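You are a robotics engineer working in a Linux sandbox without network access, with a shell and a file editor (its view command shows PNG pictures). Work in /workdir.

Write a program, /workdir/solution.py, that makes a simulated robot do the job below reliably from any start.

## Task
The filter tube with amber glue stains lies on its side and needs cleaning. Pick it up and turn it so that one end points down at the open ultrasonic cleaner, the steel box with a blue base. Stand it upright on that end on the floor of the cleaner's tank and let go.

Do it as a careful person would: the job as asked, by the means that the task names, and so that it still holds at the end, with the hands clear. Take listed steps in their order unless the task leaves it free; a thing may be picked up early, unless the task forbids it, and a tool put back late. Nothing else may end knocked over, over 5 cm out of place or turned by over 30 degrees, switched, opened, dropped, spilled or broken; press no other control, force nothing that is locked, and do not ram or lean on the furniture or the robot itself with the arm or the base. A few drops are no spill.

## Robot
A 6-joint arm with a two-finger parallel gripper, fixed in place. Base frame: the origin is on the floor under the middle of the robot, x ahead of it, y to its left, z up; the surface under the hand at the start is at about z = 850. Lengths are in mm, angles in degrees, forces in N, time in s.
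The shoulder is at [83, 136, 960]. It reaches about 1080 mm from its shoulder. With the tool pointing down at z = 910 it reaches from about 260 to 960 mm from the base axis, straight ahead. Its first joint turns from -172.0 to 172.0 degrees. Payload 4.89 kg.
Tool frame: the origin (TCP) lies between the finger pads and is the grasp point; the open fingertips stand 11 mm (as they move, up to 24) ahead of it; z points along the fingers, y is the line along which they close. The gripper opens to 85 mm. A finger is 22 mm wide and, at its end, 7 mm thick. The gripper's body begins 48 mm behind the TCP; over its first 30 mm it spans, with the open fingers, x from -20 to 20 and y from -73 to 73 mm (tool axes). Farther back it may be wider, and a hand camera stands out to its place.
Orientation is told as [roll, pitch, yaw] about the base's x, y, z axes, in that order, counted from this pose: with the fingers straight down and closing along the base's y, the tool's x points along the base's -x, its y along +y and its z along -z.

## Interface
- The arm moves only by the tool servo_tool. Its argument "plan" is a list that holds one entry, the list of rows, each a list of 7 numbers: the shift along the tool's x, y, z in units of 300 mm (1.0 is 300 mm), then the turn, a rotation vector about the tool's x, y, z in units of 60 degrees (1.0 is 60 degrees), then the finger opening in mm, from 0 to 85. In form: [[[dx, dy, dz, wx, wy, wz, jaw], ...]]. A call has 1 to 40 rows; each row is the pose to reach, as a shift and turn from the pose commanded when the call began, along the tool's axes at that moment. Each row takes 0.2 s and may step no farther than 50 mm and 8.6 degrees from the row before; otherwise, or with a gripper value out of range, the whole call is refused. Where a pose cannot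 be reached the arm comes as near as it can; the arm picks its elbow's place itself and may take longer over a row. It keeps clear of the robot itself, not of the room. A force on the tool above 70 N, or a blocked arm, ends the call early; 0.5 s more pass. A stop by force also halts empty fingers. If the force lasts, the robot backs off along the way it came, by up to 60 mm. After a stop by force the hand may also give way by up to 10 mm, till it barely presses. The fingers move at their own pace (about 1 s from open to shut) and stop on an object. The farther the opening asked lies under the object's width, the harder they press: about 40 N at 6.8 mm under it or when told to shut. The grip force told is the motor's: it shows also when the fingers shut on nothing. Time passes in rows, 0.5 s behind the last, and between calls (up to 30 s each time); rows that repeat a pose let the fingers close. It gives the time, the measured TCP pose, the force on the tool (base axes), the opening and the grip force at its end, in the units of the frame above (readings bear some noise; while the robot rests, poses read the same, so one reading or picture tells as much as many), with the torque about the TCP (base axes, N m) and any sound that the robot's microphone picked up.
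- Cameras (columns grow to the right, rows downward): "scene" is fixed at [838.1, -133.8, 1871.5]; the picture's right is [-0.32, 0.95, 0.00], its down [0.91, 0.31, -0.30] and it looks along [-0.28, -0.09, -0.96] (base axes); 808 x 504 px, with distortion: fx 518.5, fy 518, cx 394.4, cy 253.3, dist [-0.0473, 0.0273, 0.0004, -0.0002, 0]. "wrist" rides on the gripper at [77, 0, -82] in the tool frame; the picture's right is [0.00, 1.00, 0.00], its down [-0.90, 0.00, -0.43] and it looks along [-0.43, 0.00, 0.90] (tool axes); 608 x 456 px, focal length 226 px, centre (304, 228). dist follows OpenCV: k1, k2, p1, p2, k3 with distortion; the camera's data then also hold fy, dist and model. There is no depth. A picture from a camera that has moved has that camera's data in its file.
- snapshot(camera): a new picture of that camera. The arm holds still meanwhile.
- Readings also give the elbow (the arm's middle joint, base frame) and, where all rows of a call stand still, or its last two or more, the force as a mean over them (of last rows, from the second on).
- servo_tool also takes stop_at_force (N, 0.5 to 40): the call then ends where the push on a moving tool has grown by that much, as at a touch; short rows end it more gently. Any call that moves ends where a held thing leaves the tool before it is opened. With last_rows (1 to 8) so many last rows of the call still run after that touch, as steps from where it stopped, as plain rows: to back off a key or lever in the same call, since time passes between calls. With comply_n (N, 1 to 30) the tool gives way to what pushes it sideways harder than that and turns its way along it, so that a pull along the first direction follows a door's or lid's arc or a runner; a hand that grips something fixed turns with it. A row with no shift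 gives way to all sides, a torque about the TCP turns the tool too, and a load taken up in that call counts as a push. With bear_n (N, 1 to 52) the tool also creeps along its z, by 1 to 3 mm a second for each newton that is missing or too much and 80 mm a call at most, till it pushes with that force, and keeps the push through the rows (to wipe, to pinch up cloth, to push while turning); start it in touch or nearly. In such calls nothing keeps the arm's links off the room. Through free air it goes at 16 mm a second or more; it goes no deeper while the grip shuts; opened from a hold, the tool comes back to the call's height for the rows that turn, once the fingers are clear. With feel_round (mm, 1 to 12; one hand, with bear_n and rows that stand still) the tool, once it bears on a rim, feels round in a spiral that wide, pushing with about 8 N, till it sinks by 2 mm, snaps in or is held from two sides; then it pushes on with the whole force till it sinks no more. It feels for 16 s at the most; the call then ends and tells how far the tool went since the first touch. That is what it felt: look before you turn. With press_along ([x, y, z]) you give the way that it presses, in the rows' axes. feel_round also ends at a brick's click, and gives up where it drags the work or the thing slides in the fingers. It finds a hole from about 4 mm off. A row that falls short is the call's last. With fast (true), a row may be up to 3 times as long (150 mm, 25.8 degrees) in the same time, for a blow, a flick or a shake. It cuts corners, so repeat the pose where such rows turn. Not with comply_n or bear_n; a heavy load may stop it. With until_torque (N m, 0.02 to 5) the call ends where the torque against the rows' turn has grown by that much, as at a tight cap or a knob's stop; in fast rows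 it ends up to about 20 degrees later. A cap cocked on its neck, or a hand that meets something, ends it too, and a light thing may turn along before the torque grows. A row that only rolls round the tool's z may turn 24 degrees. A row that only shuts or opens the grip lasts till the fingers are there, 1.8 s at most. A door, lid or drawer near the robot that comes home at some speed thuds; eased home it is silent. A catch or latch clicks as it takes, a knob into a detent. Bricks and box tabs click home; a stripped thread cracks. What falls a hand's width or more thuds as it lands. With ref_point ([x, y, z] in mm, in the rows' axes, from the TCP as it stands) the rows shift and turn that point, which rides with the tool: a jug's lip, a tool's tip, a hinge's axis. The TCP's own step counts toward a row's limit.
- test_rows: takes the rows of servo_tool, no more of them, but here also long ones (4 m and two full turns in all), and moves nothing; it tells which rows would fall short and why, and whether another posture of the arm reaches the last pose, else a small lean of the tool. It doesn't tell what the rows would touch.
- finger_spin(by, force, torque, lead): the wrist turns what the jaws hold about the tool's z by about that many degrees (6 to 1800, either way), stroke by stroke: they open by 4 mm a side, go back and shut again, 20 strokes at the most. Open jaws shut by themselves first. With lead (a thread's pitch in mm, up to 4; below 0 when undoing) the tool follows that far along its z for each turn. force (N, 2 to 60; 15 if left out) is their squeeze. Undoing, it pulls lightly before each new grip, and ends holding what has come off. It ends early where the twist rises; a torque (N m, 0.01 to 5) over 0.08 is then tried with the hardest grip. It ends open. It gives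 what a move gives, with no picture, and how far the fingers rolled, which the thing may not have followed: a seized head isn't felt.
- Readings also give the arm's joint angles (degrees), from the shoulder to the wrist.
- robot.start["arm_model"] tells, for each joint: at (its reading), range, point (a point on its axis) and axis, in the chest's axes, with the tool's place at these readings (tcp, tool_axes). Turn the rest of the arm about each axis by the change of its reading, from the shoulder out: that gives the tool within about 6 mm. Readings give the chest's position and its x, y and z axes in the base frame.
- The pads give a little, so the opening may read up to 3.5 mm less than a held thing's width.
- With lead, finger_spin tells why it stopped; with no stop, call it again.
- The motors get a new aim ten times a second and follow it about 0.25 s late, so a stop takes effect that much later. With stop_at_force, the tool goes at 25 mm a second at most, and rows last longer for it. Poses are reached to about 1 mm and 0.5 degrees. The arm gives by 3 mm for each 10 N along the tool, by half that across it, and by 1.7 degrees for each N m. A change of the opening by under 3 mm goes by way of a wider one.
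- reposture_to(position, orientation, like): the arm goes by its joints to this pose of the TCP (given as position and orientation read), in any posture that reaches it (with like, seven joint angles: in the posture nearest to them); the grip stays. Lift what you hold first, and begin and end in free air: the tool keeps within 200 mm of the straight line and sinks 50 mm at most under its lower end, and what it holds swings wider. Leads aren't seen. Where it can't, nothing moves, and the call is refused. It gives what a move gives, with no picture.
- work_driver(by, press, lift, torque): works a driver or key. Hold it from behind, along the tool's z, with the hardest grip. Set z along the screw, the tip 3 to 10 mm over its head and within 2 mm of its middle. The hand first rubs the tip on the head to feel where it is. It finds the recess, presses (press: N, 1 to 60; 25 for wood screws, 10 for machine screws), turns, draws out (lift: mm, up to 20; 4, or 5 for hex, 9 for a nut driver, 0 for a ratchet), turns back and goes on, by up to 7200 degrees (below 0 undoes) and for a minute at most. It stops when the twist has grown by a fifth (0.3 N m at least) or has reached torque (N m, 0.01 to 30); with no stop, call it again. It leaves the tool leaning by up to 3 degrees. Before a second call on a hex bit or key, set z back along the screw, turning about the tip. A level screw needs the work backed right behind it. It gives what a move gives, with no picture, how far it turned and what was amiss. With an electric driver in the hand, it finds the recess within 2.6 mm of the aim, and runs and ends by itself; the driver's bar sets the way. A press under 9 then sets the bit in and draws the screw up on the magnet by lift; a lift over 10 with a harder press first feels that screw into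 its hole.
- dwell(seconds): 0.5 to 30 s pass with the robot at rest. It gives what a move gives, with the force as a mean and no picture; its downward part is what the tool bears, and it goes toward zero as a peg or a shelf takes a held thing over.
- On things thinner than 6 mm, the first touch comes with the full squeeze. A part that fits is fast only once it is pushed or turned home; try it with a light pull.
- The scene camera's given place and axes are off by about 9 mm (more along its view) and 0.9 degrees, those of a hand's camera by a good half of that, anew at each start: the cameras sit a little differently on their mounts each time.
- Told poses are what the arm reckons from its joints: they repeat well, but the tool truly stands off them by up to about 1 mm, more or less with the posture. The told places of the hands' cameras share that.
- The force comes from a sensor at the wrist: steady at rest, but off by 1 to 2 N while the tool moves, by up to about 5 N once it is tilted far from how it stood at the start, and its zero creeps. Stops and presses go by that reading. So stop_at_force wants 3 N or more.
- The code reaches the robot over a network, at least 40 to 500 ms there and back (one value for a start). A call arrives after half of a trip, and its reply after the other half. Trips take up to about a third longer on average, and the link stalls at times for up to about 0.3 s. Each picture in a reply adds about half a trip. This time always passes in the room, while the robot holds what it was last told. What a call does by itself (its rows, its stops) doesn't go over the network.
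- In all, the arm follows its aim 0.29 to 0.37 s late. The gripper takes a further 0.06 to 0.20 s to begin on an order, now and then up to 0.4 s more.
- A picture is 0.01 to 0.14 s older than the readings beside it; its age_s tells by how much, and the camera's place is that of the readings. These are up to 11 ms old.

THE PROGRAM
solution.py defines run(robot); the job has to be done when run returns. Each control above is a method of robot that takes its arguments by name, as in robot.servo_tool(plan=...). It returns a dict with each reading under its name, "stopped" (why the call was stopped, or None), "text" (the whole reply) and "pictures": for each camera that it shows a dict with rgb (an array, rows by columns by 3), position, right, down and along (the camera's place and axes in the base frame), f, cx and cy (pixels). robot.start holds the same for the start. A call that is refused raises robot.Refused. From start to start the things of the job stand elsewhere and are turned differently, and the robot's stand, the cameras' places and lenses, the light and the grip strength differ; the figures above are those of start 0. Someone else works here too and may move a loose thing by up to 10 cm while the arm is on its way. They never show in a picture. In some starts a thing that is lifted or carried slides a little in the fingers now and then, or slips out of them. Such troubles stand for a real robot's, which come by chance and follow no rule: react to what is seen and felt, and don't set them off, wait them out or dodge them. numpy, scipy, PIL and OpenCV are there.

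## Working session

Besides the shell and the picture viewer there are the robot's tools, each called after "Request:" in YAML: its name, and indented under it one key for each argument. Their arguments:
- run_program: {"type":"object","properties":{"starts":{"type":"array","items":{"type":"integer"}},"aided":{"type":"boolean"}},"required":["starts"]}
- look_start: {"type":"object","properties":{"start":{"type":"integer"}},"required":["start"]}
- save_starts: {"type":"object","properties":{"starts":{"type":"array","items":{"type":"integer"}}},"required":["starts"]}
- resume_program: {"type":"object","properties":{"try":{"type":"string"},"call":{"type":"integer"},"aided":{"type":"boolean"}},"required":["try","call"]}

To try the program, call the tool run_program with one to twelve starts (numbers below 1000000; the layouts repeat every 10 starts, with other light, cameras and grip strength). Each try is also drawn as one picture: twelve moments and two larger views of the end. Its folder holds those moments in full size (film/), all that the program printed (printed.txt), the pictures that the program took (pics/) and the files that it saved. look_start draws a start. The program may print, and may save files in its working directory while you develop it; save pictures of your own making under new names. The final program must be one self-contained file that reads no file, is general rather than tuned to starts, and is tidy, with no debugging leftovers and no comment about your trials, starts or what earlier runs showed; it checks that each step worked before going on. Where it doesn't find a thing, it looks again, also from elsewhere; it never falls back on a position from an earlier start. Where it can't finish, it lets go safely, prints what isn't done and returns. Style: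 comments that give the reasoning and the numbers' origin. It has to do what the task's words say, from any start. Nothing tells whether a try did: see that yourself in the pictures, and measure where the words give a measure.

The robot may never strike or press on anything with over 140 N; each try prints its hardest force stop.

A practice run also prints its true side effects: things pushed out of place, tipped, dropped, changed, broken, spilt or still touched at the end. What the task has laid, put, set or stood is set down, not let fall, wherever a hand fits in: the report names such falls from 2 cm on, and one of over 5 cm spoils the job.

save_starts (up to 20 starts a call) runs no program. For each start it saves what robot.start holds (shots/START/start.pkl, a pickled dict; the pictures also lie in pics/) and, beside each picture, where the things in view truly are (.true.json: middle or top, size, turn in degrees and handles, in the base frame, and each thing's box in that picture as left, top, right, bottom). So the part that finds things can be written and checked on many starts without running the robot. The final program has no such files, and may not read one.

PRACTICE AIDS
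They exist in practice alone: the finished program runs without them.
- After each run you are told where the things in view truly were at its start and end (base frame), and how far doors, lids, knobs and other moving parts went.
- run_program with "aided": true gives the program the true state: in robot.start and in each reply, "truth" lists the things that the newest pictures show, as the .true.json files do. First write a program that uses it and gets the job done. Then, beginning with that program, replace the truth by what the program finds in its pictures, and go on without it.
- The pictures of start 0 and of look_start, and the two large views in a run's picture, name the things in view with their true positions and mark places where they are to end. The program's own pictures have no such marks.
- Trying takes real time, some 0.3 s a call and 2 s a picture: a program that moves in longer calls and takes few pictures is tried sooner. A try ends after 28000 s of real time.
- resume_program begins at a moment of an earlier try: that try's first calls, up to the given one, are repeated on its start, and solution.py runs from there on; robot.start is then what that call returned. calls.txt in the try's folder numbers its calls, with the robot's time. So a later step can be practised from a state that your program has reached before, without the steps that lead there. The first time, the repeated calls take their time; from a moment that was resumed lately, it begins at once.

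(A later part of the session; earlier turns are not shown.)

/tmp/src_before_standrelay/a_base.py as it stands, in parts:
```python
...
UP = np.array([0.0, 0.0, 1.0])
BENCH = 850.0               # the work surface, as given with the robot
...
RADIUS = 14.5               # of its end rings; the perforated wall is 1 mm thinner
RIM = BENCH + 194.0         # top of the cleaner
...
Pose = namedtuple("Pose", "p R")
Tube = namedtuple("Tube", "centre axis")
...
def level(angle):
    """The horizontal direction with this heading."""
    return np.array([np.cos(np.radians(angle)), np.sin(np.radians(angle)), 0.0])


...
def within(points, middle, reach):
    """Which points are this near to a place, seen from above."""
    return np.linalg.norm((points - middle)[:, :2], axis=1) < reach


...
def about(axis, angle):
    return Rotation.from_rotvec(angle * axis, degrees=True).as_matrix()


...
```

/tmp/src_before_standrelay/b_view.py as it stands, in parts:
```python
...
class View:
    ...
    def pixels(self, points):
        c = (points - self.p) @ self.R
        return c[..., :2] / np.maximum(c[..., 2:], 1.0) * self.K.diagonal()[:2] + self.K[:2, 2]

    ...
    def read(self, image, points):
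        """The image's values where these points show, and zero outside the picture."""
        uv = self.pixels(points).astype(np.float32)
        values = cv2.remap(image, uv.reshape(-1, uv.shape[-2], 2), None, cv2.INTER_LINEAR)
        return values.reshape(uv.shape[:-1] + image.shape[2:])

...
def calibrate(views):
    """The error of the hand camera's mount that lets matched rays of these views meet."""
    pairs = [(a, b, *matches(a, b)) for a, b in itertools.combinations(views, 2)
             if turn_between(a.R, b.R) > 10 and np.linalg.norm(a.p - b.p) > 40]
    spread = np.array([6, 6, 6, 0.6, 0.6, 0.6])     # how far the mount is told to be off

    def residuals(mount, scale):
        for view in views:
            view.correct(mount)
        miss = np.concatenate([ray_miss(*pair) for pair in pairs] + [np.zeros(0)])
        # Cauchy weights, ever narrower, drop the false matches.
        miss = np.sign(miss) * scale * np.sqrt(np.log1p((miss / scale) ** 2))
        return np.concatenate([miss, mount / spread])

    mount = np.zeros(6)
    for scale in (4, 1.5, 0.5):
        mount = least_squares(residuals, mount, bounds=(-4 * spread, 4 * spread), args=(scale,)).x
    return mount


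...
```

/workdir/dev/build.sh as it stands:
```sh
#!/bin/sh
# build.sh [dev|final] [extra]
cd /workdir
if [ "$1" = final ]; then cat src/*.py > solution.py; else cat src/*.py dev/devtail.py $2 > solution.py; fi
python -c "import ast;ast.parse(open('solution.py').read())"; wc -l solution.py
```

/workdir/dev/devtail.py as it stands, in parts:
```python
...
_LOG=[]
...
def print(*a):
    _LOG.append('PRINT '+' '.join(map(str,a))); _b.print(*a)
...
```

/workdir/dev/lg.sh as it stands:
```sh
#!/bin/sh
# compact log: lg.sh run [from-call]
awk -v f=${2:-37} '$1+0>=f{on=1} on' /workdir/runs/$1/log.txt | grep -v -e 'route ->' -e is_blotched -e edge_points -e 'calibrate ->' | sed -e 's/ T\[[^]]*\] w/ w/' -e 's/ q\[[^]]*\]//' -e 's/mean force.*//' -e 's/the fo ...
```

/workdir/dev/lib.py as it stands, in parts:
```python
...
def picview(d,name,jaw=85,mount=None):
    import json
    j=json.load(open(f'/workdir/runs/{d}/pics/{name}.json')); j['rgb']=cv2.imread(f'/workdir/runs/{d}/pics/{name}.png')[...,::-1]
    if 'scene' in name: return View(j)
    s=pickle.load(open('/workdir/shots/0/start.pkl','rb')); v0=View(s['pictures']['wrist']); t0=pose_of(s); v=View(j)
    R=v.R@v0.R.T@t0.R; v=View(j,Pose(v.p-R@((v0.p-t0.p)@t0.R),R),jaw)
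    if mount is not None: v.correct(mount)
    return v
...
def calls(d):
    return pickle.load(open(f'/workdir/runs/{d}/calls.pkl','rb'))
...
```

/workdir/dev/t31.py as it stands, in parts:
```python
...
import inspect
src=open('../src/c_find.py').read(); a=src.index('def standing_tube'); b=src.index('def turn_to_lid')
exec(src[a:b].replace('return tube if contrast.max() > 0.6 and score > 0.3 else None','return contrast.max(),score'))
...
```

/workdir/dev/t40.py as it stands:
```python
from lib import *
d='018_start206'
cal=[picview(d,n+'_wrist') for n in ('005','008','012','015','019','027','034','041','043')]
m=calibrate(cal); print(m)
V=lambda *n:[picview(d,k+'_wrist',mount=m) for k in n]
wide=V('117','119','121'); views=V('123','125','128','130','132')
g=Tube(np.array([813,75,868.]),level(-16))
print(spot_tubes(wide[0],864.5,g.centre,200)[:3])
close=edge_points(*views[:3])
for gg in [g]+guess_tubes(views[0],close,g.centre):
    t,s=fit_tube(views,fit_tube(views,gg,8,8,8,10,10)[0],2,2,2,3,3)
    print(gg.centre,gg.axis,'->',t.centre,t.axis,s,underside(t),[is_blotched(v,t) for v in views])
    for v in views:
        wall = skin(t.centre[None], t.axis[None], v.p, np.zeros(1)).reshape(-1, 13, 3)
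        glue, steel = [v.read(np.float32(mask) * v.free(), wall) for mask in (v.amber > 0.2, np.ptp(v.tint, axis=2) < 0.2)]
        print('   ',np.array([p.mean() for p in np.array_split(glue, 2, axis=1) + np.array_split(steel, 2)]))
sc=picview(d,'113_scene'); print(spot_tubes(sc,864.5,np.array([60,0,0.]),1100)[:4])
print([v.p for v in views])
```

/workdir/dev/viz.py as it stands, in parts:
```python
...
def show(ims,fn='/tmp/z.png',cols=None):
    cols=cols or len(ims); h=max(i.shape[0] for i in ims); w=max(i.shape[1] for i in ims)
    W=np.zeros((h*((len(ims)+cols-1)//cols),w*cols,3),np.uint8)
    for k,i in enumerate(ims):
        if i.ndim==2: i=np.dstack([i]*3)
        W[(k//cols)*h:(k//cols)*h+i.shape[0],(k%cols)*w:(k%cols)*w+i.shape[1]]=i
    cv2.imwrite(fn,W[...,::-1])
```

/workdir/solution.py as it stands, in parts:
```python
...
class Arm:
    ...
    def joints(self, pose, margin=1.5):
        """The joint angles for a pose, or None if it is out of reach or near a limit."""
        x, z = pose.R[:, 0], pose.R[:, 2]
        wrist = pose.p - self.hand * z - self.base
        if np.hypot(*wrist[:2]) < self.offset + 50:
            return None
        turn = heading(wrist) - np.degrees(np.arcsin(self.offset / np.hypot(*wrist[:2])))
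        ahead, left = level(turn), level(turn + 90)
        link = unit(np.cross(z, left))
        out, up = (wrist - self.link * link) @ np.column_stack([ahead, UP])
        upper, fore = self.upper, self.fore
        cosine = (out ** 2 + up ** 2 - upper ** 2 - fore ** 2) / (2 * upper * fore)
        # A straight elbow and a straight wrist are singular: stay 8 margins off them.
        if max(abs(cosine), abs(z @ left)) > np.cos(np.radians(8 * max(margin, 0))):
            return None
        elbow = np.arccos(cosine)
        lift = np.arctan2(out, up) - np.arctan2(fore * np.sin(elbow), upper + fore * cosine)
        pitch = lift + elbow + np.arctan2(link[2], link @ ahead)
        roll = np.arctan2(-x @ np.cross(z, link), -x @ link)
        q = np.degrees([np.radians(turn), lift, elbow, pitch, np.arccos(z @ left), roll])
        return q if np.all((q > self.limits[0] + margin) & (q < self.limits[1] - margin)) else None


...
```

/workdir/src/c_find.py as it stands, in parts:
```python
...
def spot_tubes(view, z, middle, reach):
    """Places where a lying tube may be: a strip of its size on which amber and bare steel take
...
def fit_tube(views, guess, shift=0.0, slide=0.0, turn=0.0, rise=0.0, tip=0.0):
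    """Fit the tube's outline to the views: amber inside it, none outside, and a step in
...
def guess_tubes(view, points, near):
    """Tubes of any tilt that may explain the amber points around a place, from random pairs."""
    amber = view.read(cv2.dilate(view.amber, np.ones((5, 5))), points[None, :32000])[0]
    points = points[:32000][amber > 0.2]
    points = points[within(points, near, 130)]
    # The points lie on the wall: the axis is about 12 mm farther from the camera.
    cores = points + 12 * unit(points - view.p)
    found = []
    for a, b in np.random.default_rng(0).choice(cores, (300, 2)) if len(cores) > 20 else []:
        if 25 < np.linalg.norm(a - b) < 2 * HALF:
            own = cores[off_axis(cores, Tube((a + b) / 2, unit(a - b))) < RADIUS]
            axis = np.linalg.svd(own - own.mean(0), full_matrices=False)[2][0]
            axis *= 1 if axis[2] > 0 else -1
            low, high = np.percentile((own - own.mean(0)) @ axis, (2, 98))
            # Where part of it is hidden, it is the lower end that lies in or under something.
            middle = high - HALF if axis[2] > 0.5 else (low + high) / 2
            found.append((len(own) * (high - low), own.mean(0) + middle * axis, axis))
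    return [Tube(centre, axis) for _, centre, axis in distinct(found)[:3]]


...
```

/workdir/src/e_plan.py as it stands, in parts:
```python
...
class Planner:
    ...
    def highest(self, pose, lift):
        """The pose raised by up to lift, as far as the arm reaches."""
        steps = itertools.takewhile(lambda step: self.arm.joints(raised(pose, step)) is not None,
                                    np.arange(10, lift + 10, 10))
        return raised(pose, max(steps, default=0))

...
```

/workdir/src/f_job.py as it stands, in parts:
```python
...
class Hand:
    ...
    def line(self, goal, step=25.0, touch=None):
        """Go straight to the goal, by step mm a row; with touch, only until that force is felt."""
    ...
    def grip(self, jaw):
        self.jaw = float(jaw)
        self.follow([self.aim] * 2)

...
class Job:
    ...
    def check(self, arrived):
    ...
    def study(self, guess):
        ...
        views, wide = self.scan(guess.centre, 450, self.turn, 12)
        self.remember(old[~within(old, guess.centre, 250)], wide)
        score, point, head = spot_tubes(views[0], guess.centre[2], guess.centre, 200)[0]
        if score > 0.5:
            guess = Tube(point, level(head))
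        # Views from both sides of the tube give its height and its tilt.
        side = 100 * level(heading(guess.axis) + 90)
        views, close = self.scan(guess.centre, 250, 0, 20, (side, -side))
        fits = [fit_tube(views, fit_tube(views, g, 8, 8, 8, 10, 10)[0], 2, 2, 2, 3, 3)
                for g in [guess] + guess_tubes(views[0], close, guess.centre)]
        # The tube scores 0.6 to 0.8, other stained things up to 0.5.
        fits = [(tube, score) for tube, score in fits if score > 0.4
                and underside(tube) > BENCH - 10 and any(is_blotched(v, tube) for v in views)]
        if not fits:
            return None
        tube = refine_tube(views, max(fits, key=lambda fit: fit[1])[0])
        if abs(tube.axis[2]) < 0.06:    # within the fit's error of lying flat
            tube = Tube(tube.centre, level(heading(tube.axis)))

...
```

View /workdir/runs/018_start200/film.png

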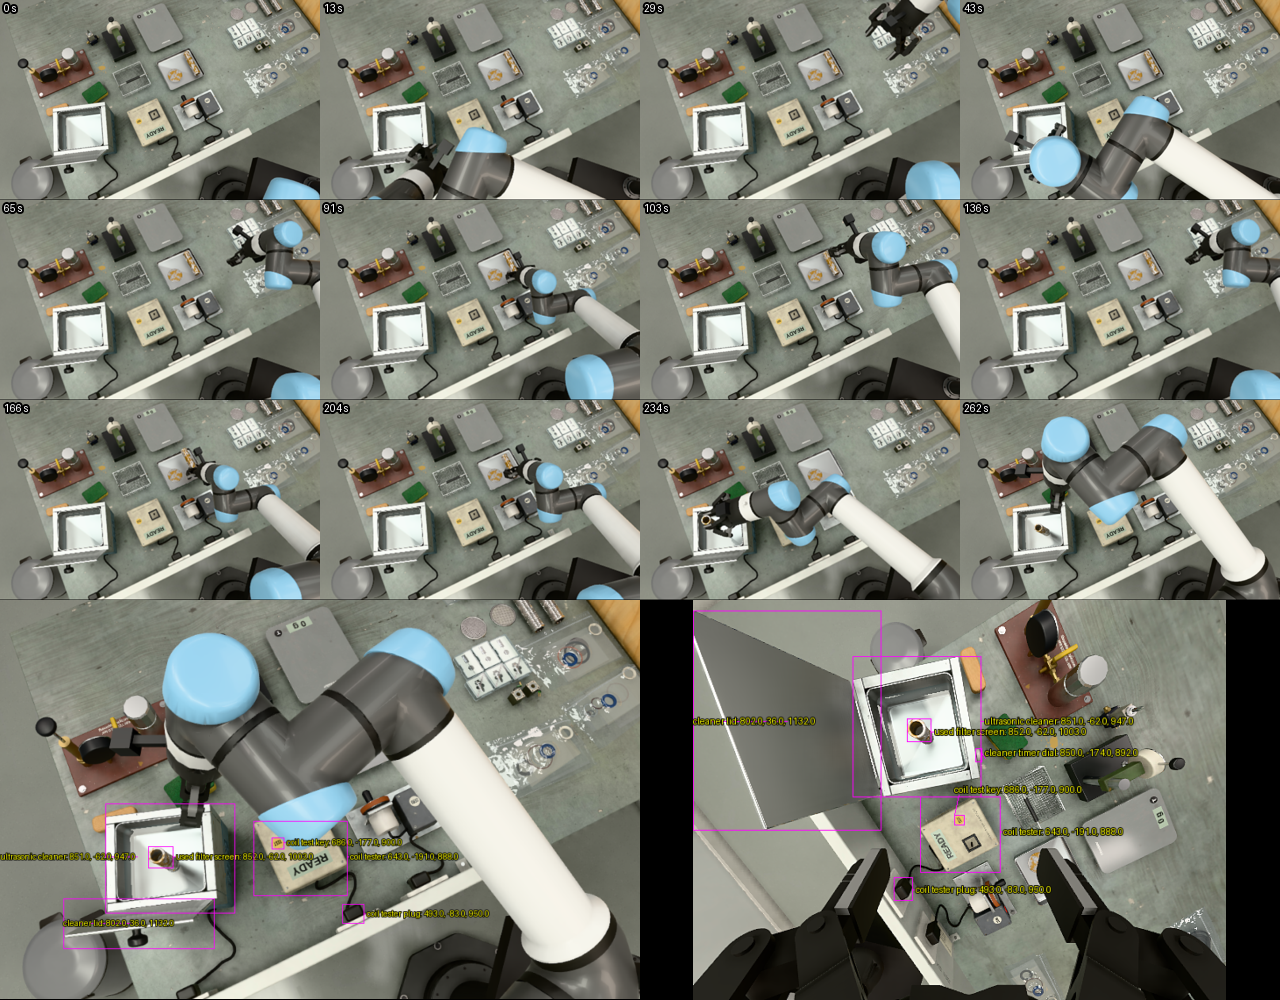

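```bash
cd /workdir && python - <<'EOF'
p='src/c_find.py'; s=open(p).read()
s=s.replace('''    """Tubes of any tilt that may explain the amber points around a place, from random pairs."""
    amber = view.read(cv2.dilate(view.amber, np.ones((5, 5))), points[None, :32000])[0]
    points = points[:32000][amber > 0.2]
    points = points[within(points, near, 130)]
''','''    """Tubes of any tilt that may explain the amber points around a place, from random pairs.
    What shows of a tube from above lies higher than its radius, and the stained disc lower."""
    points = points[within(points, near, 130) & (points[:, 2] > BENCH + RADIUS)]
    columns, rows = np.rint(view.pixels(points)).astype(int).T
    points = points[cv2.dilate(view.amber, np.ones((5, 5)))[rows, columns] > 0.2]
''')
open(p,'w').write(s)
p='src/f_job.py'; s=open(p).read()
s=s.replace('''        fits = [fit_tube(views, fit_tube(views, g, 8, 8, 8, 10, 10)[0], 2, 2, 2, 3, 3)
                for g in [guess] + guess_tubes(views[0], close, guess.centre)]
''','''        # Beside other stains the best spot may be a false one, so several guesses are fitted.
        guesses = [guess] + guess_tubes(views[0], close, guess.centre) + [
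            Tube(point, level(head))
            for _, point, head in spot_tubes(views[0], guess.centre[2], guess.centre, 150)[:2]]
        fits = [fit_tube(views, fit_tube(views, g, 8, 8, 8, 10, 10)[0], 2, 2, 2, 3, 3)
                for g in guesses]
''')
open(p,'w').write(s)
p='src/b_view.py'; s=open(p).read()
s=s.replace('''    spread = np.array([6, 6, 6, 0.6, 0.6, 0.6])     # how far the mount is told to be off
''','''    spread = np.array([6, 6, 10, 0.6, 0.6, 0.6])    # how far the mount is told to be off
''')
open(p,'w').write(s)
EOF
cd dev; python t40.py; cat t36.py; cat x_drop.py
```

```text
[  5.57   3.58 -19.63   0.1    0.16   0.82]
[(0.5203245878219604, array([782.47, 115.38, 864.5 ]), 70), (0.36824867129325867, array([821.98,  68.34, 864.5 ]), 170), (0.14362451434135437, array([607.37, 175.82, 864.5 ]), 100)]
[813.  75. 868.] [ 0.96 -0.28  0.  ] -> [816.49  74.66 864.85] [ 0.96 -0.29 -0.03] 0.5676214498853586 848.5113153541196 [np.True_, np.True_, np.True_, np.True_, np.True_]
    [0.31 0.45 0.36 0.58]
    [0.31 0.44 0.4  0.57]
    [0.32 0.44 0.33 0.6 ]
    [0.3  0.44 0.39 0.43]
    [0.3  0.45 0.36 0.62]
[818.49  73.53 864.67] [-0.91  0.41  0.  ] -> [816.51  74.68 864.86] [-0.96  0.29  0.03] 0.5587572386441418 848.4554085545774 [np.True_, np.True_, np.True_, np.True_, np.True_]
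    [0.43 0.32 0.58 0.35]
    [0.43 0.31 0.57 0.4 ]
    [0.41 0.34 0.6  0.33]
    [0.42 0.3  0.43 0.39]
    [0.43 0.3  0.62 0.36]
[(0.41295936703681946, array([801.33,  96.62, 864.5 ]), 130), (0.20659421384334564, array([970.37, 406.82, 864.5 ]), 60), (0.15286506712436676, array([651.82, 135.59, 864.5 ]), 110), (0.1231711357831955, array([ 880. , -457.5,  864.5]), 90)]
[array([ 730.43,  102.1 , 1134.78]), array([ 685.93,   94.8 , 1133.98]), array([ 722.73,  146.39, 1134.48]), array([ 636.34,  136.19, 1134.48]), array([ 824.14,   67.9 , 1133.88])]
from lib import *
import re
# every fit of the logged studies that scores over 0.4: does the glue-and-steel check agree with the truth?
for d in ('014_start24','014_start21','016_start115','016_start111'):
    L=open(f'../runs/{d}/log.txt').read().split('\n'); C=calls(d); m=mount_of(d); truth=None; seen=set(); out=[]
    for n,l in enumerate(L):
        k=re.search(r'snap \w+ \(\[(.*?)\]',l)
        if k: truth=np.array(k.group(1).split(','),float)
        if 'fit_tube' in l and 'snap' not in L[n-1] and 'e90' not in l and 'is_blo' not in L[n-1]:
            x=[float(q) for q in re.findall(r'-?\d+\.\d*',l)[:6]]; I=tuple([int(k.split()[0]) for k in L[:n] if 'snap wrist' in k][-5:])
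            key=(I,tuple(np.round(np.array(x[:2])/15)))
            if x[5]>0.4 and key not in seen and underside(T(*x[:5]))>840:
                seen.add(key); b=''.join(str(int(is_blotched(cview(C,i,m),T(*x[:5])))) for i in I)
                out.append('%s%.2f:%s'%('T' if np.linalg.norm(truth-x[:3])<25 else 'false',x[5],b))
    print(d,*out)

_FRAC=(0.25,1.0)
_follow=Hand.follow
def _follow2(s,poses,**o):
    if s.jaw==0 and len(poses)>14 and not o and not hasattr(s,'dropped'):
        s.dropped=1; f=np.random.default_rng().uniform(*_FRAC); k=max(1,min(int(f*len(poses)),len(poses)))
        _LOG.append('DEV DROP at %.2f'%f); _b.print('dev drop at %.2f'%f)
        _follow(s,poses[:k]); s.jaw=45.; _follow(s,[s.aim]*3); s.jaw=0.; _follow(s,[s.aim]*2)
        return False
    return _follow(s,poses,**o)
Hand.follow=_follow2
```

```bash
cd /workdir && cat > dev/x_drop2.py <<'EOF'

# practice only: open the fingers during the first three lifts, to practise finding the tube again
_rise=Job.rise
def _rise2(s,height):
    if s.held is not None and height==RIM+60 and getattr(s,'drops',0)<3 and s.hand.aim.p[2]<RIM-40:
        s.drops=getattr(s,'drops',0)+1; rng=np.random.default_rng(); h=s.hand
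        up=rng.uniform(20,190); _LOG.append('DEV DROP from +%.0f'%up); _b.print('dev drop +%.0f'%up)
        g=s.planner.highest(h.aim,up); h.line(Pose(g.p+np.r_[rng.normal(0,12,2),0],about(h.aim.R[:,1],rng.uniform(-10,10))@about(UP,rng.uniform(-10,10))@g.R))
        h.grip(45); h.grip(0); s.check(True)
    return _rise(s,height)
Job.rise=_rise2
EOF
dev/build.sh dev dev/x_drop2.py
```

```text
1464 solution.py
```

Request:
run_program:
  starts: [130,131,132,133,136,139]
  aided: true

```text
start 130: the program ran to its end; ended at 517 s after 258 calls; force stops 0; side effects: none; picture: runs/019_start130/film.png
truly, at the start (base frame, mm): used filter screen middle [561.0, -506.0, 868.0], turned 45.0 degrees; coil tester plug middle [493.0, -83.0, 950.0], turned 45.0 degrees; cleaner lid middle [802.0, 36.0, 1132.0], turned to 105.0 degrees (shut 0.0, open 105.0); pulse counter plug middle [394.0, -182.0, 950.0], turned 45.0 degrees; ultrasonic cleaner plug middle [727.0, 150.0, 950.0], turned 45.0 degrees; coil tester cord middle [529.0, -126.0, 865.0]; coil test key middle [686.0, -177.0, 900.0], slid to -0.0 (shut 0.0, open 2.0); coil tester middle [643.0, -191.0, 888.0], turned 45.0 degrees; ultrasonic cleaner cord middle [734.0, 73.0, 865.0]; encoder wheel crank middle [526.0, -314.0, 914.0], turned to 0.0 degrees (shut 0.0, open 360.0); ultrasonic cleaner middle [851.0, -62.0, 947.0], turned 27.0 degrees; pulse counter cord middle [394.0, -237.0, 867.0]
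truly, at the end (base frame, mm): used filter screen middle [841.0, -49.0, 1003.0], turned 8.0 degrees; cleaner lid middle [802.0, 36.0, 1132.0], turned to 105.0 degrees (shut 0.0, open 105.0); ultrasonic cleaner middle [851.0, -62.0, 947.0], turned 27.0 degrees; coil test key middle [686.0, -177.0, 900.0], slid to -0.0 (shut 0.0, open 2.0); cleaner timer dial middle [850.0, -174.0, 892.0], turned to 0.0 degrees (shut 0.0, open 180.0); coil tester middle [643.0, -191.0, 888.0], turned 45.0 degrees; coil tester plug middle [493.0, -83.0, 950.0], turned 45.0 degrees
truly, parts that move: cleaner lid turns from 0 (shut) to 105 (open) degrees: 105 at the start, 105 to 105 on the way, 105 at the end; coil test key slides from 0 (shut) to 2 (open) mm: -0 at the start, -0 to -0 on the way, -0 at the end; encoder wheel crank turns from 0 (shut) to 360 (open) degrees: 0 at the start, 0 to 0 on the way, 0 at the end; counter zero key slides from 0 (shut) to 2 (open) mm: -0 at the start, -0 to -0 on the way, -0 at the end; cleaner timer dial turns from 0 (shut) to 180 (open) degrees: 0 at the start, 0 to 0 on the way, 0 at the end; nozzle case lid turns from 0 (shut) to 170 (open) degrees: -0 at the start, -0 to -0 on the way, -0 at the end; needle case lid turns from 0 (shut) to 170 (open) degrees: -0 at the start, -0 to -0 on the way, -0 at the end; nozzle case lid turns from 0 (shut) to 170 (open) degrees: -0 at the start, -0 to -0 on the way, -0 at the end
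Setback: the tube is not where it was.
dev drop +158
Setback: the tube slipped out of the fingers.
dev drop +68
Setback: the tube slipped out of the fingers.
Setback: the fingers did not get past the tube's middle.
dev drop +70
Setback: the tube slipped out of the fingers.
Done: the tube stands upright on the floor of the cleaner's tank.

start 131: the program ran to its end; ended at 374 s after 168 calls; force stops 0; side effects: none; picture: runs/019_start131/film.png
truly, at the start (base frame, mm): used filter screen middle [526.0, -542.0, 868.0], turned 45.0 degrees; coil tester plug middle [458.0, -119.0, 950.0], turned 45.0 degrees; coil test key middle [650.0, -212.0, 900.0], slid to -0.0 (shut 0.0, open 2.0); encoder wheel crank middle [490.0, -349.0, 914.0], turned to 0.0 degrees (shut 0.0, open 360.0); pulse counter plug middle [359.0, -218.0, 950.0], turned 45.0 degrees; coil tester middle [608.0, -226.0, 888.0], turned 45.0 degrees; coil tester cord middle [494.0, -161.0, 865.0]; counter zero key middle [415.0, -384.0, 912.0], slid to -0.0 (shut 0.0, open 2.0); cleaner timer dial middle [691.0, -102.0, 892.0], turned to 0.0 degrees (shut 0.0, open 180.0); cleaner start key middle [774.0, -187.0, 894.0], slid to -0.0 (shut 0.0, open 2.0); pulse counter cord middle [359.0, -272.0, 867.0]; ultrasonic cleaner middle [801.0, -83.0, 947.0], turned -53.0 degrees; wire basket middle [750.0, -382.0, 897.0], turned 45.0 degrees; used strainer disc middle [578.0, -468.0, 855.0], turned 45.0 degrees; cleaner lid middle [889.0, -16.0, 1132.0], turned to 105.0 degrees (shut 0.0, open 105.0); steel parts tray middle [566.0, -502.0, 859.0], turned 45.0 degrees
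truly, at the end (base frame, mm): used filter screen middle [802.0, -81.0, 1003.0], turned 50.0 degrees; cleaner lid middle [889.0, -16.0, 1132.0], turned to 105.0 degrees (shut 0.0, open 105.0); ultrasonic cleaner middle [801.0, -83.0, 947.0], turned -53.0 degrees; coil test key middle [650.0, -212.0, 900.0], slid to -0.0 (shut 0.0, open 2.0); cleaner start key middle [774.0, -187.0, 894.0], slid to -0.0 (shut 0.0, open 2.0); cleaner timer dial middle [691.0, -102.0, 892.0], turned to 0.0 degrees (shut 0.0, open 180.0); coil tester middle [608.0, -226.0, 888.0], turned 45.0 degrees; coil tester plug middle [458.0, -119.0, 950.0], turned 45.0 degrees; ultrasonic cleaner plug middle [692.0, 114.0, 950.0], turned 45.0 degrees; sponge middle [877.0, -269.0, 866.0]; wire basket middle [750.0, -382.0, 897.0], turned 45.0 degrees; encoder wheel crank middle [490.0, -349.0, 914.0], turned to 0.0 degrees (shut 0.0, open 360.0); coil tester cord middle [494.0, -161.0, 865.0]; ultrasonic cleaner cord middle [769.0, 60.0, 866.0]; filter housing cap middle [1008.0, -364.0, 965.0], turned 45.0 degrees; pulse counter plug middle [359.0, -218.0, 950.0], turned 45.0 degrees
truly, parts that move: coil test key slides from 0 (shut) to 2 (open) mm: -0 at the start, -0 to -0 on the way, -0 at the end; encoder wheel crank turns from 0 (shut) to 360 (open) degrees: 0 at the start, 0 to 0 on the way, 0 at the end; counter zero key slides from 0 (shut) to 2 (open) mm: -0 at the start, -0 to -0 on the way, -0 at the end; cleaner timer dial turns from 0 (shut) to 180 (open) degrees: 0 at the start, 0 to 0 on the way, 0 at the end; cleaner start key slides from 0 (shut) to 2 (open) mm: -0 at the start, -0 to -0 on the way, -0 at the end; cleaner lid turns from 0 (shut) to 105 (open) degrees: 105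 at the start, 105 to 105 on the way, 105 at the end; nozzle case lid turns from 0 (shut) to 170 (open) degrees: -0 at the start, -0 to -0 on the way, -0 at the end; needle case lid turns from 0 (shut) to 170 (open) degrees: -0 at the start, -0 to -0 on the way, -0 at the end
dev drop +26
Setback: the tube slipped out of the fingers.
dev drop +162
Setback: the tube slipped out of the fingers.
dev drop +57
Setback: the tube slipped out of the fingers.
Done: the tube stands upright on the floor of the cleaner's tank.

start 132: the program ran to its end; ended at 493 s after 241 calls; force stops 0; side effects: none; picture: runs/019_start132/film.png
truly, at the start (base frame, mm): used filter screen middle [805.0, -561.0, 868.0], turned 90.0 degrees; cleaner lid middle [556.0, -72.0, 1132.0], turned to 105.0 degrees (shut 0.0, open 105.0); ultrasonic cleaner plug middle [458.0, 20.0, 950.0], turned 90.0 degrees; ultrasonic cleaner middle [620.0, 18.0, 947.0], turned 145.0 degrees
truly, at the end (base frame, mm): used filter screen middle [619.0, 17.0, 1003.0], turned 21.0 degrees; cleaner lid middle [556.0, -72.0, 1132.0], turned to 105.0 degrees (shut 0.0, open 105.0); ultrasonic cleaner plug middle [458.0, 20.0, 950.0], turned 90.0 degrees; ultrasonic cleaner middle [620.0, 18.0, 947.0], turned 145.0 degrees; coil tester plug middle [458.0, -310.0, 950.0], turned 90.0 degrees; coil test key middle [660.0, -240.0, 900.0], slid to -0.0 (shut 0.0, open 2.0)
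truly, parts that move: cleaner lid turns from 0 (shut) to 105 (open) degrees: 105 at the start, 105 to 105 on the way, 105 at the end; coil test key slides from 0 (shut) to 2 (open) mm: -0 at the start, -0 to -0 on the way, -0 at the end; cleaner timer dial turns from 0 (shut) to 180 (open) degrees: 0 at the start, 0 to 0 on the way, 0 at the end; encoder wheel crank turns from 0 (shut) to 360 (open) degrees: 0 at the start, 0 to 0 on the way, 0 at the end; counter zero key slides from 0 (shut) to 2 (open) mm: -0 at the start, -0 to -0 on the way, -0 at the end; nozzle case lid turns from 0 (shut) to 170 (open) degrees: -0 at the start, -0 to -0 on the way, -0 at the end; needle case lid turns from 0 (shut) to 170 (open) degrees: -0 at the start, -0 to -0 on the way, -0 at the end; nozzle case lid turns from 0 (shut) to 170 (open) degrees: -0 at the start, -0 to -0 on the way, -0 at the end
dev drop +128
Setback: the tube slipped out of the fingers.
dev drop +57
Setback: the tube slipped out of the fingers.
Setback: the tube slipped out of the fingers.
dev drop +142
Setback: the tube slipped out of the fingers.
Done: the tube stands upright on the floor of the cleaner's tank.

start 133: the program ran to its end; ended at 310 s after 165 calls; force stops 0; side effects: none; picture: runs/019_start133/film.png
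truly, at the start (base frame, mm): used filter screen middle [455.0, -542.0, 868.0], turned 45.0 degrees; pulse counter plug middle [288.0, -218.0, 950.0], turned 45.0 degrees; counter zero key middle [344.0, -384.0, 912.0], slid to -0.0 (shut 0.0, open 2.0); encoder wheel crank middle [420.0, -349.0, 914.0], turned to 0.0 degrees (shut 0.0, open 360.0); coil tester plug middle [387.0, -119.0, 950.0], turned 45.0 degrees; pulse counter cord middle [288.0, -272.0, 867.0]; coil tester cord middle [423.0, -161.0, 865.0]; coil tester middle [537.0, -226.0, 888.0], turned 45.0 degrees; used strainer disc middle [508.0, -468.0, 855.0], turned 45.0 degrees; coil test key middle [580.0, -212.0, 900.0], slid to -0.0 (shut 0.0, open 2.0); steel parts tray middle [495.0, -502.0, 859.0], turned 45.0 degrees
truly, at the end (base frame, mm): used filter screen middle [786.0, -29.0, 1003.0], turned -12.0 degrees; cleaner lid middle [709.0, 48.0, 1132.0], turned to 105.0 degrees (shut 0.0, open 105.0); ultrasonic cleaner middle [788.0, -30.0, 947.0], turned 46.0 degrees; cleaner timer dial middle [822.0, -136.0, 892.0], turned to 0.0 degrees (shut 0.0, open 180.0); coil test key middle [580.0, -212.0, 900.0], slid to -0.0 (shut 0.0, open 2.0); ultrasonic cleaner plug middle [621.0, 115.0, 950.0], turned 45.0 degrees; air pump knob middle [1050.0, -251.0, 1042.0], slid to -0.0 (shut 0.0, open 60.0)
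truly, parts that move: counter zero key slides from 0 (shut) to 2 (open) mm: -0 at the start, -0 to -0 on the way, -0 at the end; encoder wheel crank turns from 0 (shut) to 360 (open) degrees: 0 at the start, 0 to 0 on the way, 0 at the end; coil test key slides from 0 (shut) to 2 (open) mm: -0 at the start, -0 to -0 on the way, -0 at the end; cleaner lid turns from 0 (shut) to 105 (open) degrees: 105 at the start, 105 to 105 on the way, 105 at the end; gauge plunger slides from 0 (shut) to 25 (open) mm: -0 at the start, -0 to -0 on the way, -0 at the end; cleaner timer dial turns from 0 (shut) to 180 (open) degrees: 0 at the start, 0 to 0 on the way, 0 at the end; nozzle case lid turns from 0 (shut) to 170 (open) degrees: -0 at the start, -0 to -0 on the way, -0 at the end; needle case lid turns from 0 (shut) to 170 (open) degrees: -0 at the start, -0 to -0 on the way, -0 at the end
dev drop +37
Setback: the tube slipped out of the fingers.
dev drop +122
Setback: the tube slipped out of the fingers.
dev drop +136
Setback: the tube slipped out of the fingers.
Done: the tube stands upright on the floor of the cleaner's tank.

start 136: the program ran to its end; ended at 613 s after 318 calls; force stops 0; side effects: none; picture: runs/019_start136/film.png
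truly, at the start (base frame, mm): used filter screen middle [805.0, 39.0, 868.0], turned 90.0 degrees; pulse counter plug middle [458.0, 150.0, 950.0], turned 90.0 degrees; counter zero key middle [615.0, 72.0, 912.0], slid to -0.0 (shut 0.0, open 2.0); pulse counter cord middle [496.0, 112.0, 867.0]; coil tester plug middle [458.0, 290.0, 950.0], turned 90.0 degrees; encoder wheel crank middle [643.0, 150.0, 914.0], turned to 0.0 degrees (shut 0.0, open 360.0); coil tester cord middle [513.0, 285.0, 865.0]
truly, at the end (base frame, mm): used filter screen middle [787.0, 118.0, 871.0], turned 53.0 degrees; steel parts tray middle [805.0, 95.0, 859.0], turned 90.0 degrees; used strainer disc middle [796.0, 126.0, 855.0], turned 90.0 degrees; encoder wheel crank middle [643.0, 150.0, 914.0], turned to -0.2 degrees (shut 0.0, open 360.0); counter zero key middle [615.0, 72.0, 912.0], slid to -0.0 (shut 0.0, open 2.0); parts scale middle [1040.0, 95.0, 859.0], turned 90.0 degrees; wire basket middle [850.0, 311.0, 897.0], turned 90.0 degrees; thickness gauge middle [1040.0, 290.0, 925.0], turned 90.0 degrees; coil tester middle [640.0, 320.0, 888.0], turned 90.0 degrees; nozzle case lid middle [802.0, -211.0, 869.0], turned to -0.0 degrees (shut 0.0, open 170.0); cleaning wire tube middle [801.0, -211.0, 865.0], turned 47.0 degrees; glue nozzle middle [800.0, -211.0, 857.0], turned 92.0 degrees; nozzle case middle [801.0, -211.0, 856.0], turned 92.0 degrees; coil test key middle [660.0, 360.0, 900.0], slid to -0.0 (shut 0.0, open 2.0); pulse counter cord middle [496.0, 112.0, 867.0]; pulse counter plug middle [458.0, 150.0, 950.0], turned 90.0 degrees
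truly, parts that move: counter zero key slides from 0 (shut) to 2 (open) mm: -0 at the start, -0 to -0 on the way, -0 at the end; encoder wheel crank turns from 0 (shut) to 360 (open) degrees: 0 at the start, -0.2 to 0 on the way, -0.2 at the end; coil test key slides from 0 (shut) to 2 (open) mm: -0 at the start, -0 to -0 on the way, -0 at the end; cleaner start key slides from 0 (shut) to 2 (open) mm: -0 at the start, -0 to -0 on the way, -0 at the end; cleaner timer dial turns from 0 (shut) to 180 (open) degrees: 0 at the start, 0 to 0 on the way, 0 at the end; cleaner lid turns from 0 (shut) to 105 (open) degrees: 104.9 at the start, 104.9 to 104.9 on the way, 104.9 at the end; nozzle case lid turns from 0 (shut) to 170 (open) degrees: -0 at the start, -0 to -0 on the way, -0 at the end; needle case lid turns from 0 (shut) to 170 (open) degrees: -0 at the start, -0 to -0 on the way, -0 at the end
Setback: the tube is not where it was.
dev drop +73
Setback: the tube slipped out of the fingers.
dev drop +185
Setback: the tube slipped out of the fingers.
dev drop +135
Setback: the tube slipped out of the fingers.
Setback: the tube slipped out of the fingers.
Setback: the tube slipped out of the fingers.
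Setback: the tube slipped out of the fingers.
Setback: the tube slipped out of the fingers.
Setback: the tube turned too far in the fingers.
Not done: the tube does not stand in the cleaner's tank.

start 139: the program ran to its end; ended at 325 s after 168 calls; force stops 0; side effects: none; picture: runs/019_start139/film.png
truly, at the start (base frame, mm): used filter screen middle [754.0, 385.0, 868.0], turned 135.0 degrees; pulse counter plug middle [430.0, 218.0, 950.0], turned 135.0 degrees; coil tester plug middle [331.0, 317.0, 950.0], turned 135.0 degrees; cleaner lid middle [295.0, 551.0, 1134.0], turned to 100.0 degrees (shut 0.0, open 105.0); encoder wheel crank middle [561.0, 349.0, 914.0], turned to 0.0 degrees (shut 0.0, open 360.0); coil tester cord middle [374.0, 353.0, 865.0]; pulse counter cord middle [484.0, 218.0, 867.0]; counter zero key middle [596.0, 274.0, 912.0], slid to -0.0 (shut 0.0, open 2.0); coil tester middle [438.0, 467.0, 888.0], turned 135.0 degrees; coil test key middle [424.0, 509.0, 900.0], slid to -0.0 (shut 0.0, open 2.0)
truly, at the end (base frame, mm): used filter screen middle [257.0, 636.0, 1003.0], turned -89.0 degrees; cleaner lid middle [295.0, 551.0, 1134.0], turned to 100.1 degrees (shut 0.0, open 105.0); ultrasonic cleaner middle [248.0, 643.0, 947.0], turned -153.0 degrees; coil tester plug middle [331.0, 317.0, 950.0], turned 135.0 degrees; coil test key middle [424.0, 509.0, 900.0], slid to -0.0 (shut 0.0, open 2.0); ultrasonic cleaner plug middle [98.0, 550.0, 950.0], turned 135.0 degrees; coil tester middle [438.0, 467.0, 888.0], turned 135.0 degrees; ultrasonic cleaner cord middle [217.0, 552.0, 868.0]
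truly, parts that move: cleaner lid turns from 0 (shut) to 105 (open) degrees: 100 at the start, 100 to 100.1 on the way, 100.1 at the end; encoder wheel crank turns from 0 (shut) to 360 (open) degrees: 0 at the start, 0 to 0 on the way, 0 at the end; counter zero key slides from 0 (shut) to 2 (open) mm: -0 at the start, -0 to -0 on the way, -0 at the end; coil test key slides from 0 (shut) to 2 (open) mm: -0 at the start, -0 to -0 on the way, -0 at the end; cleaner timer dial turns from 0 (shut) to 180 (open) degrees: 0 at the start, 0 to 0 on the way, 0 at the end; nozzle case lid turns from 0 (shut) to 170 (open) degrees: -0 at the start, -0 to -0 on the way, -0 at the end; needle case lid turns from 0 (shut) to 170 (open) degrees: -0 at the start, -0 to -0 on the way, -0 at the end; nozzle case lid turns from 0 (shut) to 170 (open) degrees: -0 at the start, -0 to -0 on the way, -0 at the end
dev drop +48
Setback: the tube slipped out of the fingers.
dev drop +56
Setback: the tube slipped out of the fingers.
dev drop +183
Setback: the tube slipped out of the fingers.
Done: the tube stands upright on the floor of the cleaner's tank.
```

```bash
cd /workdir && dev/lg.sh 019_start136 130 | grep -v -e 'fit_tube' -e guess_tubes -e spot_tubes -e refine -e 'place ->' | awk '/snap/{if($0 ~ /wrist/ && last==$4$5$6) next; last=$4$5$6} {print}' | grep -v 'w85' | cut -c1-175 | head -150
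```

```text
130 snap wrist ([797.0, 150.0, 871.0], 75.0, 90)
131 t249.8 n9 [650.9, -85.1, 1012.6] F[0.9, 0.5, 0.4] w84.9 
  study -> T[797.4 149.7 869.5] h-14.3 e0.0
  final_grasp -> (3.11, P[756.7 160.2 882.8] h-10 l24 s1, T[33.   0.  29.2] h-0.0 e24.0, 13.00, [ -3.95 -21.64   0.  ])
133 t263.0 n40 [745.9, 102.8, 972.4] F[0.5, 0.4, 1.2] w84.9 
134 t265.9 n11 [757.3, 159.5, 963.4] F[0.6, -0.4, 0.4] w84.9 
135 t267.9 n2 [757.3, 159.4, 963.5] F[1.0, -0.2, 0.7] w39.9 
136 t270.4 n9 [757.3, 159.6, 923.9] F[1.2, 0.5, 1.3] w39.9 
138 t271.9 n2 [756.3, 160.6, 924.1] F[1.3, 0.5, 1.0] w39.9 
139 t274.3 n8 [756.3, 160.5, 900.8] F[1.4, 1.0, 1.5] w39.9 
140 t276.7 n8 [752.5, 138.3, 900.3] F[1.4, 0.1, 2.0] w39.9 
141 t279.8 n12 [752.4, 138.8, 883.4] F[1.0, 0.1, 1.5] w39.9 
142 snap wrist ([797.0, 140.0, 871.0], -92.0, 90)
143 t281.6 n2 [752.4, 138.8, 883.5] F[1.1, 0.2, 1.7] w28.5 
144 snap wrist ([797.0, 130.0, 871.0], -101.0, 90)
145 t284.0 n7 [752.5, 138.7, 923.3] F[1.6, -0.2, 0.3] w28.5 
DEV DROP from +135
146 t286.3 n7 [724.4, 144.8, 1063.5] F[1.2, -1.0, 0.0] w28.5 
147 t288.0 n2 [724.4, 144.8, 1063.4] F[1.0, -0.3, 0.4] w45.6 
148 t289.9 n2 [724.4, 144.8, 1063.4] F[0.9, -0.3, 0.6] w0.0 
PRINT Setback: the tube slipped out of the fingers.
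149 t291.8 n2 [724.4, 144.8, 1063.4] F[0.9, -0.8, 0.4] w39.9 
151 snap scene ([787.0, 105.0, 871.0], 51.0, 90)
  study -> T[787.1 105.1 869.7] h141.4 e0.0
  final_grasp -> (16.60, P[823.1  76.4 882.7] h141 l32 s1, T[32.1 -0.  35.4] h-0.0 e32.0, 13.00, [0. 0. 0.])
170 t331.3 n2 [823.1, 76.0, 963.7] F[0.1, 0.2, -1.0] w40.5 
171 t333.9 n9 [822.8, 75.6, 923.5] F[-0.2, 0.0, -0.9] w40.5 
173 t335.3 n2 [823.8, 76.7, 923.3] F[0.0, -0.1, -0.4] w40.5 
174 t337.6 n8 [823.7, 76.8, 900.3] F[-0.5, 0.0, -1.4] w40.5 
175 t340.8 n12 [823.6, 76.8, 883.6] F[-0.4, -0.1, -1.0] w40.5 
177 t342.8 n2 [823.6, 76.8, 883.8] F[-0.2, 0.4, -0.5] w28.5 
178 snap wrist ([787.0, 106.0, 871.0], 52.0, 90)
179 t345.3 n7 [823.5, 76.9, 923.6] F[-0.4, -0.7, -1.5] w0.0 stopped in row 7: the held thing left the tool; the commanded pose is now the measured one
PRINT Setback: the tube slipped out of the fingers.
180 t347.1 n2 [823.5, 76.9, 923.5] F[-0.3, -0.6, -1.2] w39.9 
181 t348.6 n4 [823.1, 76.8, 973.5] F[-0.8, 0.0, -1.6] w39.9 
183 snap scene ([791.0, 109.0, 871.0], 52.0, 90)
  study -> T[791.8 109.  870.3] h141.7 e0.0
  final_grasp -> (16.60, P[827.9  80.5 883.3] h142 l32 s1, T[32.1  0.  35.4] h0.0 e32.0, 13.00, [0. 0. 0.])
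202 t390.0 n2 [827.8, 80.2, 963.6] F[0.0, 0.3, -1.5] w39.6 
203 t392.6 n9 [827.3, 80.4, 923.4] F[-0.8, 0.2, -0.7] w39.6 
205 t394.0 n2 [828.6, 81.6, 923.4] F[-0.2, -0.4, -1.1] w39.6 
206 t396.3 n8 [828.3, 81.7, 900.2] F[-0.4, -0.4, 0.0] w39.6 
207 t399.5 n12 [828.8, 81.5, 883.4] F[0.1, -0.1, -0.8] w39.6 
209 t401.2 n2 [828.9, 81.5, 883.6] F[0.2, -0.6, -0.9] w28.5 
210 snap wrist ([792.0, 111.0, 871.0], 52.0, 90)
211 t403.6 n7 [828.6, 81.7, 923.3] F[-0.4, -0.3, -1.2] w0.0 
PRINT Setback: the tube slipped out of the fingers.
212 t405.3 n2 [828.6, 81.8, 923.3] F[-0.3, -0.1, -0.9] w39.9 
213 t406.7 n3 [828.1, 81.7, 963.0] F[-0.8, 0.0, -1.6] w39.9 
215 snap scene ([795.0, 113.0, 871.0], 56.0, 90)
  study -> T[795.6 113.  870.3] h146.3 e0.0
  final_grasp -> (17.00, P[760.7 136.3 883.4] h-34 l32 s1, T[28.7 -0.  33.3] h0.0 e32.0, 13.00, [-0. -0.  0.])
234 t445.4 n2 [760.9, 136.1, 963.5] F[1.0, 0.7, 1.9] w39.9 
235 t448.0 n9 [760.9, 136.1, 923.4] F[1.6, -0.5, 1.5] w39.9 
237 t449.4 n2 [760.9, 137.3, 923.4] F[1.3, -0.1, 1.8] w40.5 
238 t451.7 n8 [760.9, 137.2, 901.1] F[1.6, 0.1, 2.3] w39.9 
239 t454.9 n12 [761.0, 137.1, 883.8] F[1.7, 1.0, 1.4] w39.9 
241 t456.9 n2 [761.0, 137.1, 883.9] F[2.3, 1.1, 1.6] w28.8 
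242 snap wrist ([796.0, 113.0, 871.0], 56.0, 90)
243 t459.1 n7 [761.0, 137.2, 920.1] F[1.9, 0.3, 2.2] w0.0 stopped in row 7: the held thing left the tool; the commanded pose is now the measured one
PRINT Setback: the tube slipped out of the fingers.
244 t460.9 n2 [761.0, 137.2, 920.0] F[1.9, 0.4, 1.7] w39.9 
245 t463.7 n10 [761.1, 137.2, 1130.5] F[1.9, 0.6, 1.3] w39.9 
247 snap scene ([795.0, 115.0, 871.0], 57.0, 90)
  study -> T[795.9 114.3 870.1] h147.4 e0.0
  final_grasp -> (16.60, P[757.1 139.1 883.1] h-33 l32 s1, T[32.1 -0.  35.4] h0.0 e32.0, 13.00, [-0. -0.  0.])
267 t509.6 n2 [756.8, 138.8, 962.9] F[2.1, 0.4, 1.3] w40.8 
268 t512.1 n9 [757.1, 139.1, 922.9] F[1.3, 0.3, 1.5] w40.8 
270 t513.4 n2 [756.1, 139.0, 922.8] F[1.2, 0.1, 1.8] w40.8 
271 t515.8 n8 [756.1, 139.1, 899.8] F[1.1, 0.3, 2.1] w40.8 
272 t518.9 n12 [756.1, 139.2, 882.6] F[1.5, 0.7, 1.8] w40.8 
274 t520.9 n2 [756.1, 139.2, 882.6] F[1.5, 0.8, 2.1] w28.5 
275 snap wrist ([795.0, 114.0, 871.0], 57.0, 90)
276 t523.7 n7 [756.0, 139.3, 923.2] F[1.1, 0.2, 0.9] w0.0 stopped in row 7: the held thing left the tool; the commanded pose is now the measured one
PRINT Setback: the tube slipped out of the fingers.
277 t525.6 n2 [756.0, 139.3, 923.2] F[0.8, 0.2, 1.0] w39.9 
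278 t528.4 n10 [755.6, 139.4, 1133.1] F[1.7, 0.3, 1.3] w39.9 
280 snap scene ([789.0, 112.0, 871.0], 56.0, 90)
  study -> T[788.7 111.8 869.7] h146.5 e0.0
  final_grasp -> (14.20, P[827.1  86.4 882.7] h143 l32 s1, T[32.1 -0.  35.4] h0.0 e32.0, 13.00, [0. 0. 0.])
298 t567.4 n2 [826.7, 86.5, 962.9] F[0.0, 0.0, -1.2] w40.5 
299 t570.0 n9 [827.0, 86.6, 922.5] F[-0.3, -0.2, -0.2] w40.5 
301 t571.4 n2 [828.0, 87.7, 922.5] F[-0.8, 0.1, -0.3] w40.5 
302 t573.8 n8 [827.9, 87.7, 899.6] F[-0.1, 0.3, -0.3] w40.5 
303 t576.9 n12 [827.9, 87.5, 883.2] F[0.1, 0.6, -0.4] w40.5 
305 t578.9 n2 [827.8, 87.5, 883.4] F[-0.3, 0.4, 0.0] w28.8 
306 snap wrist ([791.0, 116.0, 871.0], 52.0, 90)
307 t581.4 n7 [828.4, 87.6, 923.6] F[-0.4, 0.6, -1.4] w28.5 
308 t582.7 n3 [827.4, 87.8, 952.4] F[0.1, 0.0, -1.4] w28.5 
309 snap wrist ([790.0, 116.0, 940.0], 52.0, 90)
  follow_slide -> (T[32.1  1.2 35.7] h0.6 e31.9, 1.00)
310 t592.2 n39 [664.0, 633.9, 1174.3] F[3.4, 2.1, 1.1] w28.8 
311 snap wrist ([711.0, 669.0, 1147.0], 120.0, 123)
  follow_slide -> (T[-6.2  3.  -3.2] h0.5 e5.2, 0.17)
312 t600.6 n35 [827.4, 87.2, 964.6] F[0.7, -0.1, 2.1] w28.8 
313 t604.2 n14 [827.3, 87.0, 896.2] F[-0.6, -0.4, 1.4] w28.8 
314 t605.8 n15 [827.4, 87.6, 893.2] F[-0.4, 0.4, 1.0] w28.8 stopped in row 5: TOUCH
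  feel_down -> True
315 t607.1 n2 [827.4, 87.6, 893.2] F[-1.1, 0.3, -0.2] w40.5 
316 t609.7 n9 [827.8, 87.7, 932.9] F[-0.3, 0.3, -0.6] w40.5 
317 t610.8 n2 [826.9, 87.5, 952.6] F[0.7, 0.3, -1.0] w40.5 
PRINT Setback: the tube turned too far in the fingers.
PRINT Not done: the tube does not stand in the cleaner's tank.
```

```bash
cd /workdir && wc -l solution.py src/*.py && cd dev && cat > v.py <<'EOF'
from lib import *
d='019_start136'; C=calls(d)
show([cv2.resize(C[i][2]['pictures']['wrist']['rgb'][60:400,130:480],None,fx=1.25,fy=1.25) for i in (178,210,242,275,306,311)],cols=3)
for i in (179,211,243,276,307,310): print(i,C[i][2]['text'].replace('\n',' | ')[:420].split('joint angles')[0], '##', C[i][2]['stopped'], [l for l in C[i][2]['text'].split('\n') if 'sound' in l or 'hear' in l])
EOF
python v.py
```

```text
  1464 solution.py
   109 src/a_base.py
   211 src/b_view.py
   284 src/c_find.py
   140 src/d_arm.py
   238 src/e_plan.py
   422 src/f_job.py
  2868 total
179 clock: 345.3 | position: [823.5, 76.9, 923.6] | orientation: [0.0, 31.7, -38.6] | ft_force: [-0.4, -0.7, -1.5] | torque: [0.12, 0.0, -0.07] | width: 0.0 | grip_force: 30.3 |  ## stopped in row 7: the held thing left the tool; the commanded pose is now the measured one []
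211 clock: 403.6 | position: [828.6, 81.7, 923.3] | orientation: [-0.1, 32.1, -38.5] | ft_force: [-0.4, -0.3, -1.2] | torque: [0.08, -0.02, -0.07] | width: 0.0 | grip_force: 7.8 |  ## None []
243 clock: 459.1 | position: [761.0, 137.2, 920.1] | orientation: [0.0, 31.9, 146.2] | ft_force: [1.9, 0.3, 2.2] | torque: [0.1, 0.39, -0.06] | width: 0.0 | grip_force: 31.7 |  ## stopped in row 7: the held thing left the tool; the commanded pose is now the measured one []
276 clock: 523.7 | position: [756.0, 139.3, 923.2] | orientation: [0.0, 31.8, 147.3] | ft_force: [1.1, 0.2, 0.9] | torque: [0.06, 0.2, -0.05] | width: 0.0 | grip_force: 27.1 |  ## stopped in row 7: the held thing left the tool; the commanded pose is now the measured one []
307 clock: 581.4 | position: [828.4, 87.6, 923.6] | orientation: [0.0, 31.9, -37.5] | ft_force: [-0.4, 0.6, -1.4] | torque: [-0.06, -0.08, -0.02] | width: 28.5 | grip_force: 43.3 |  ## None []
310 clock: 592.2 | position: [664.0, 633.9, 1174.3] | orientation: [-0.8, -58.3, 37.5] | ft_force: [3.4, 2.1, 1.1] | torque: [-0.26, 0.34, 0.04] | width: 28.8 | grip_force: 42.8 |  ## None []
```

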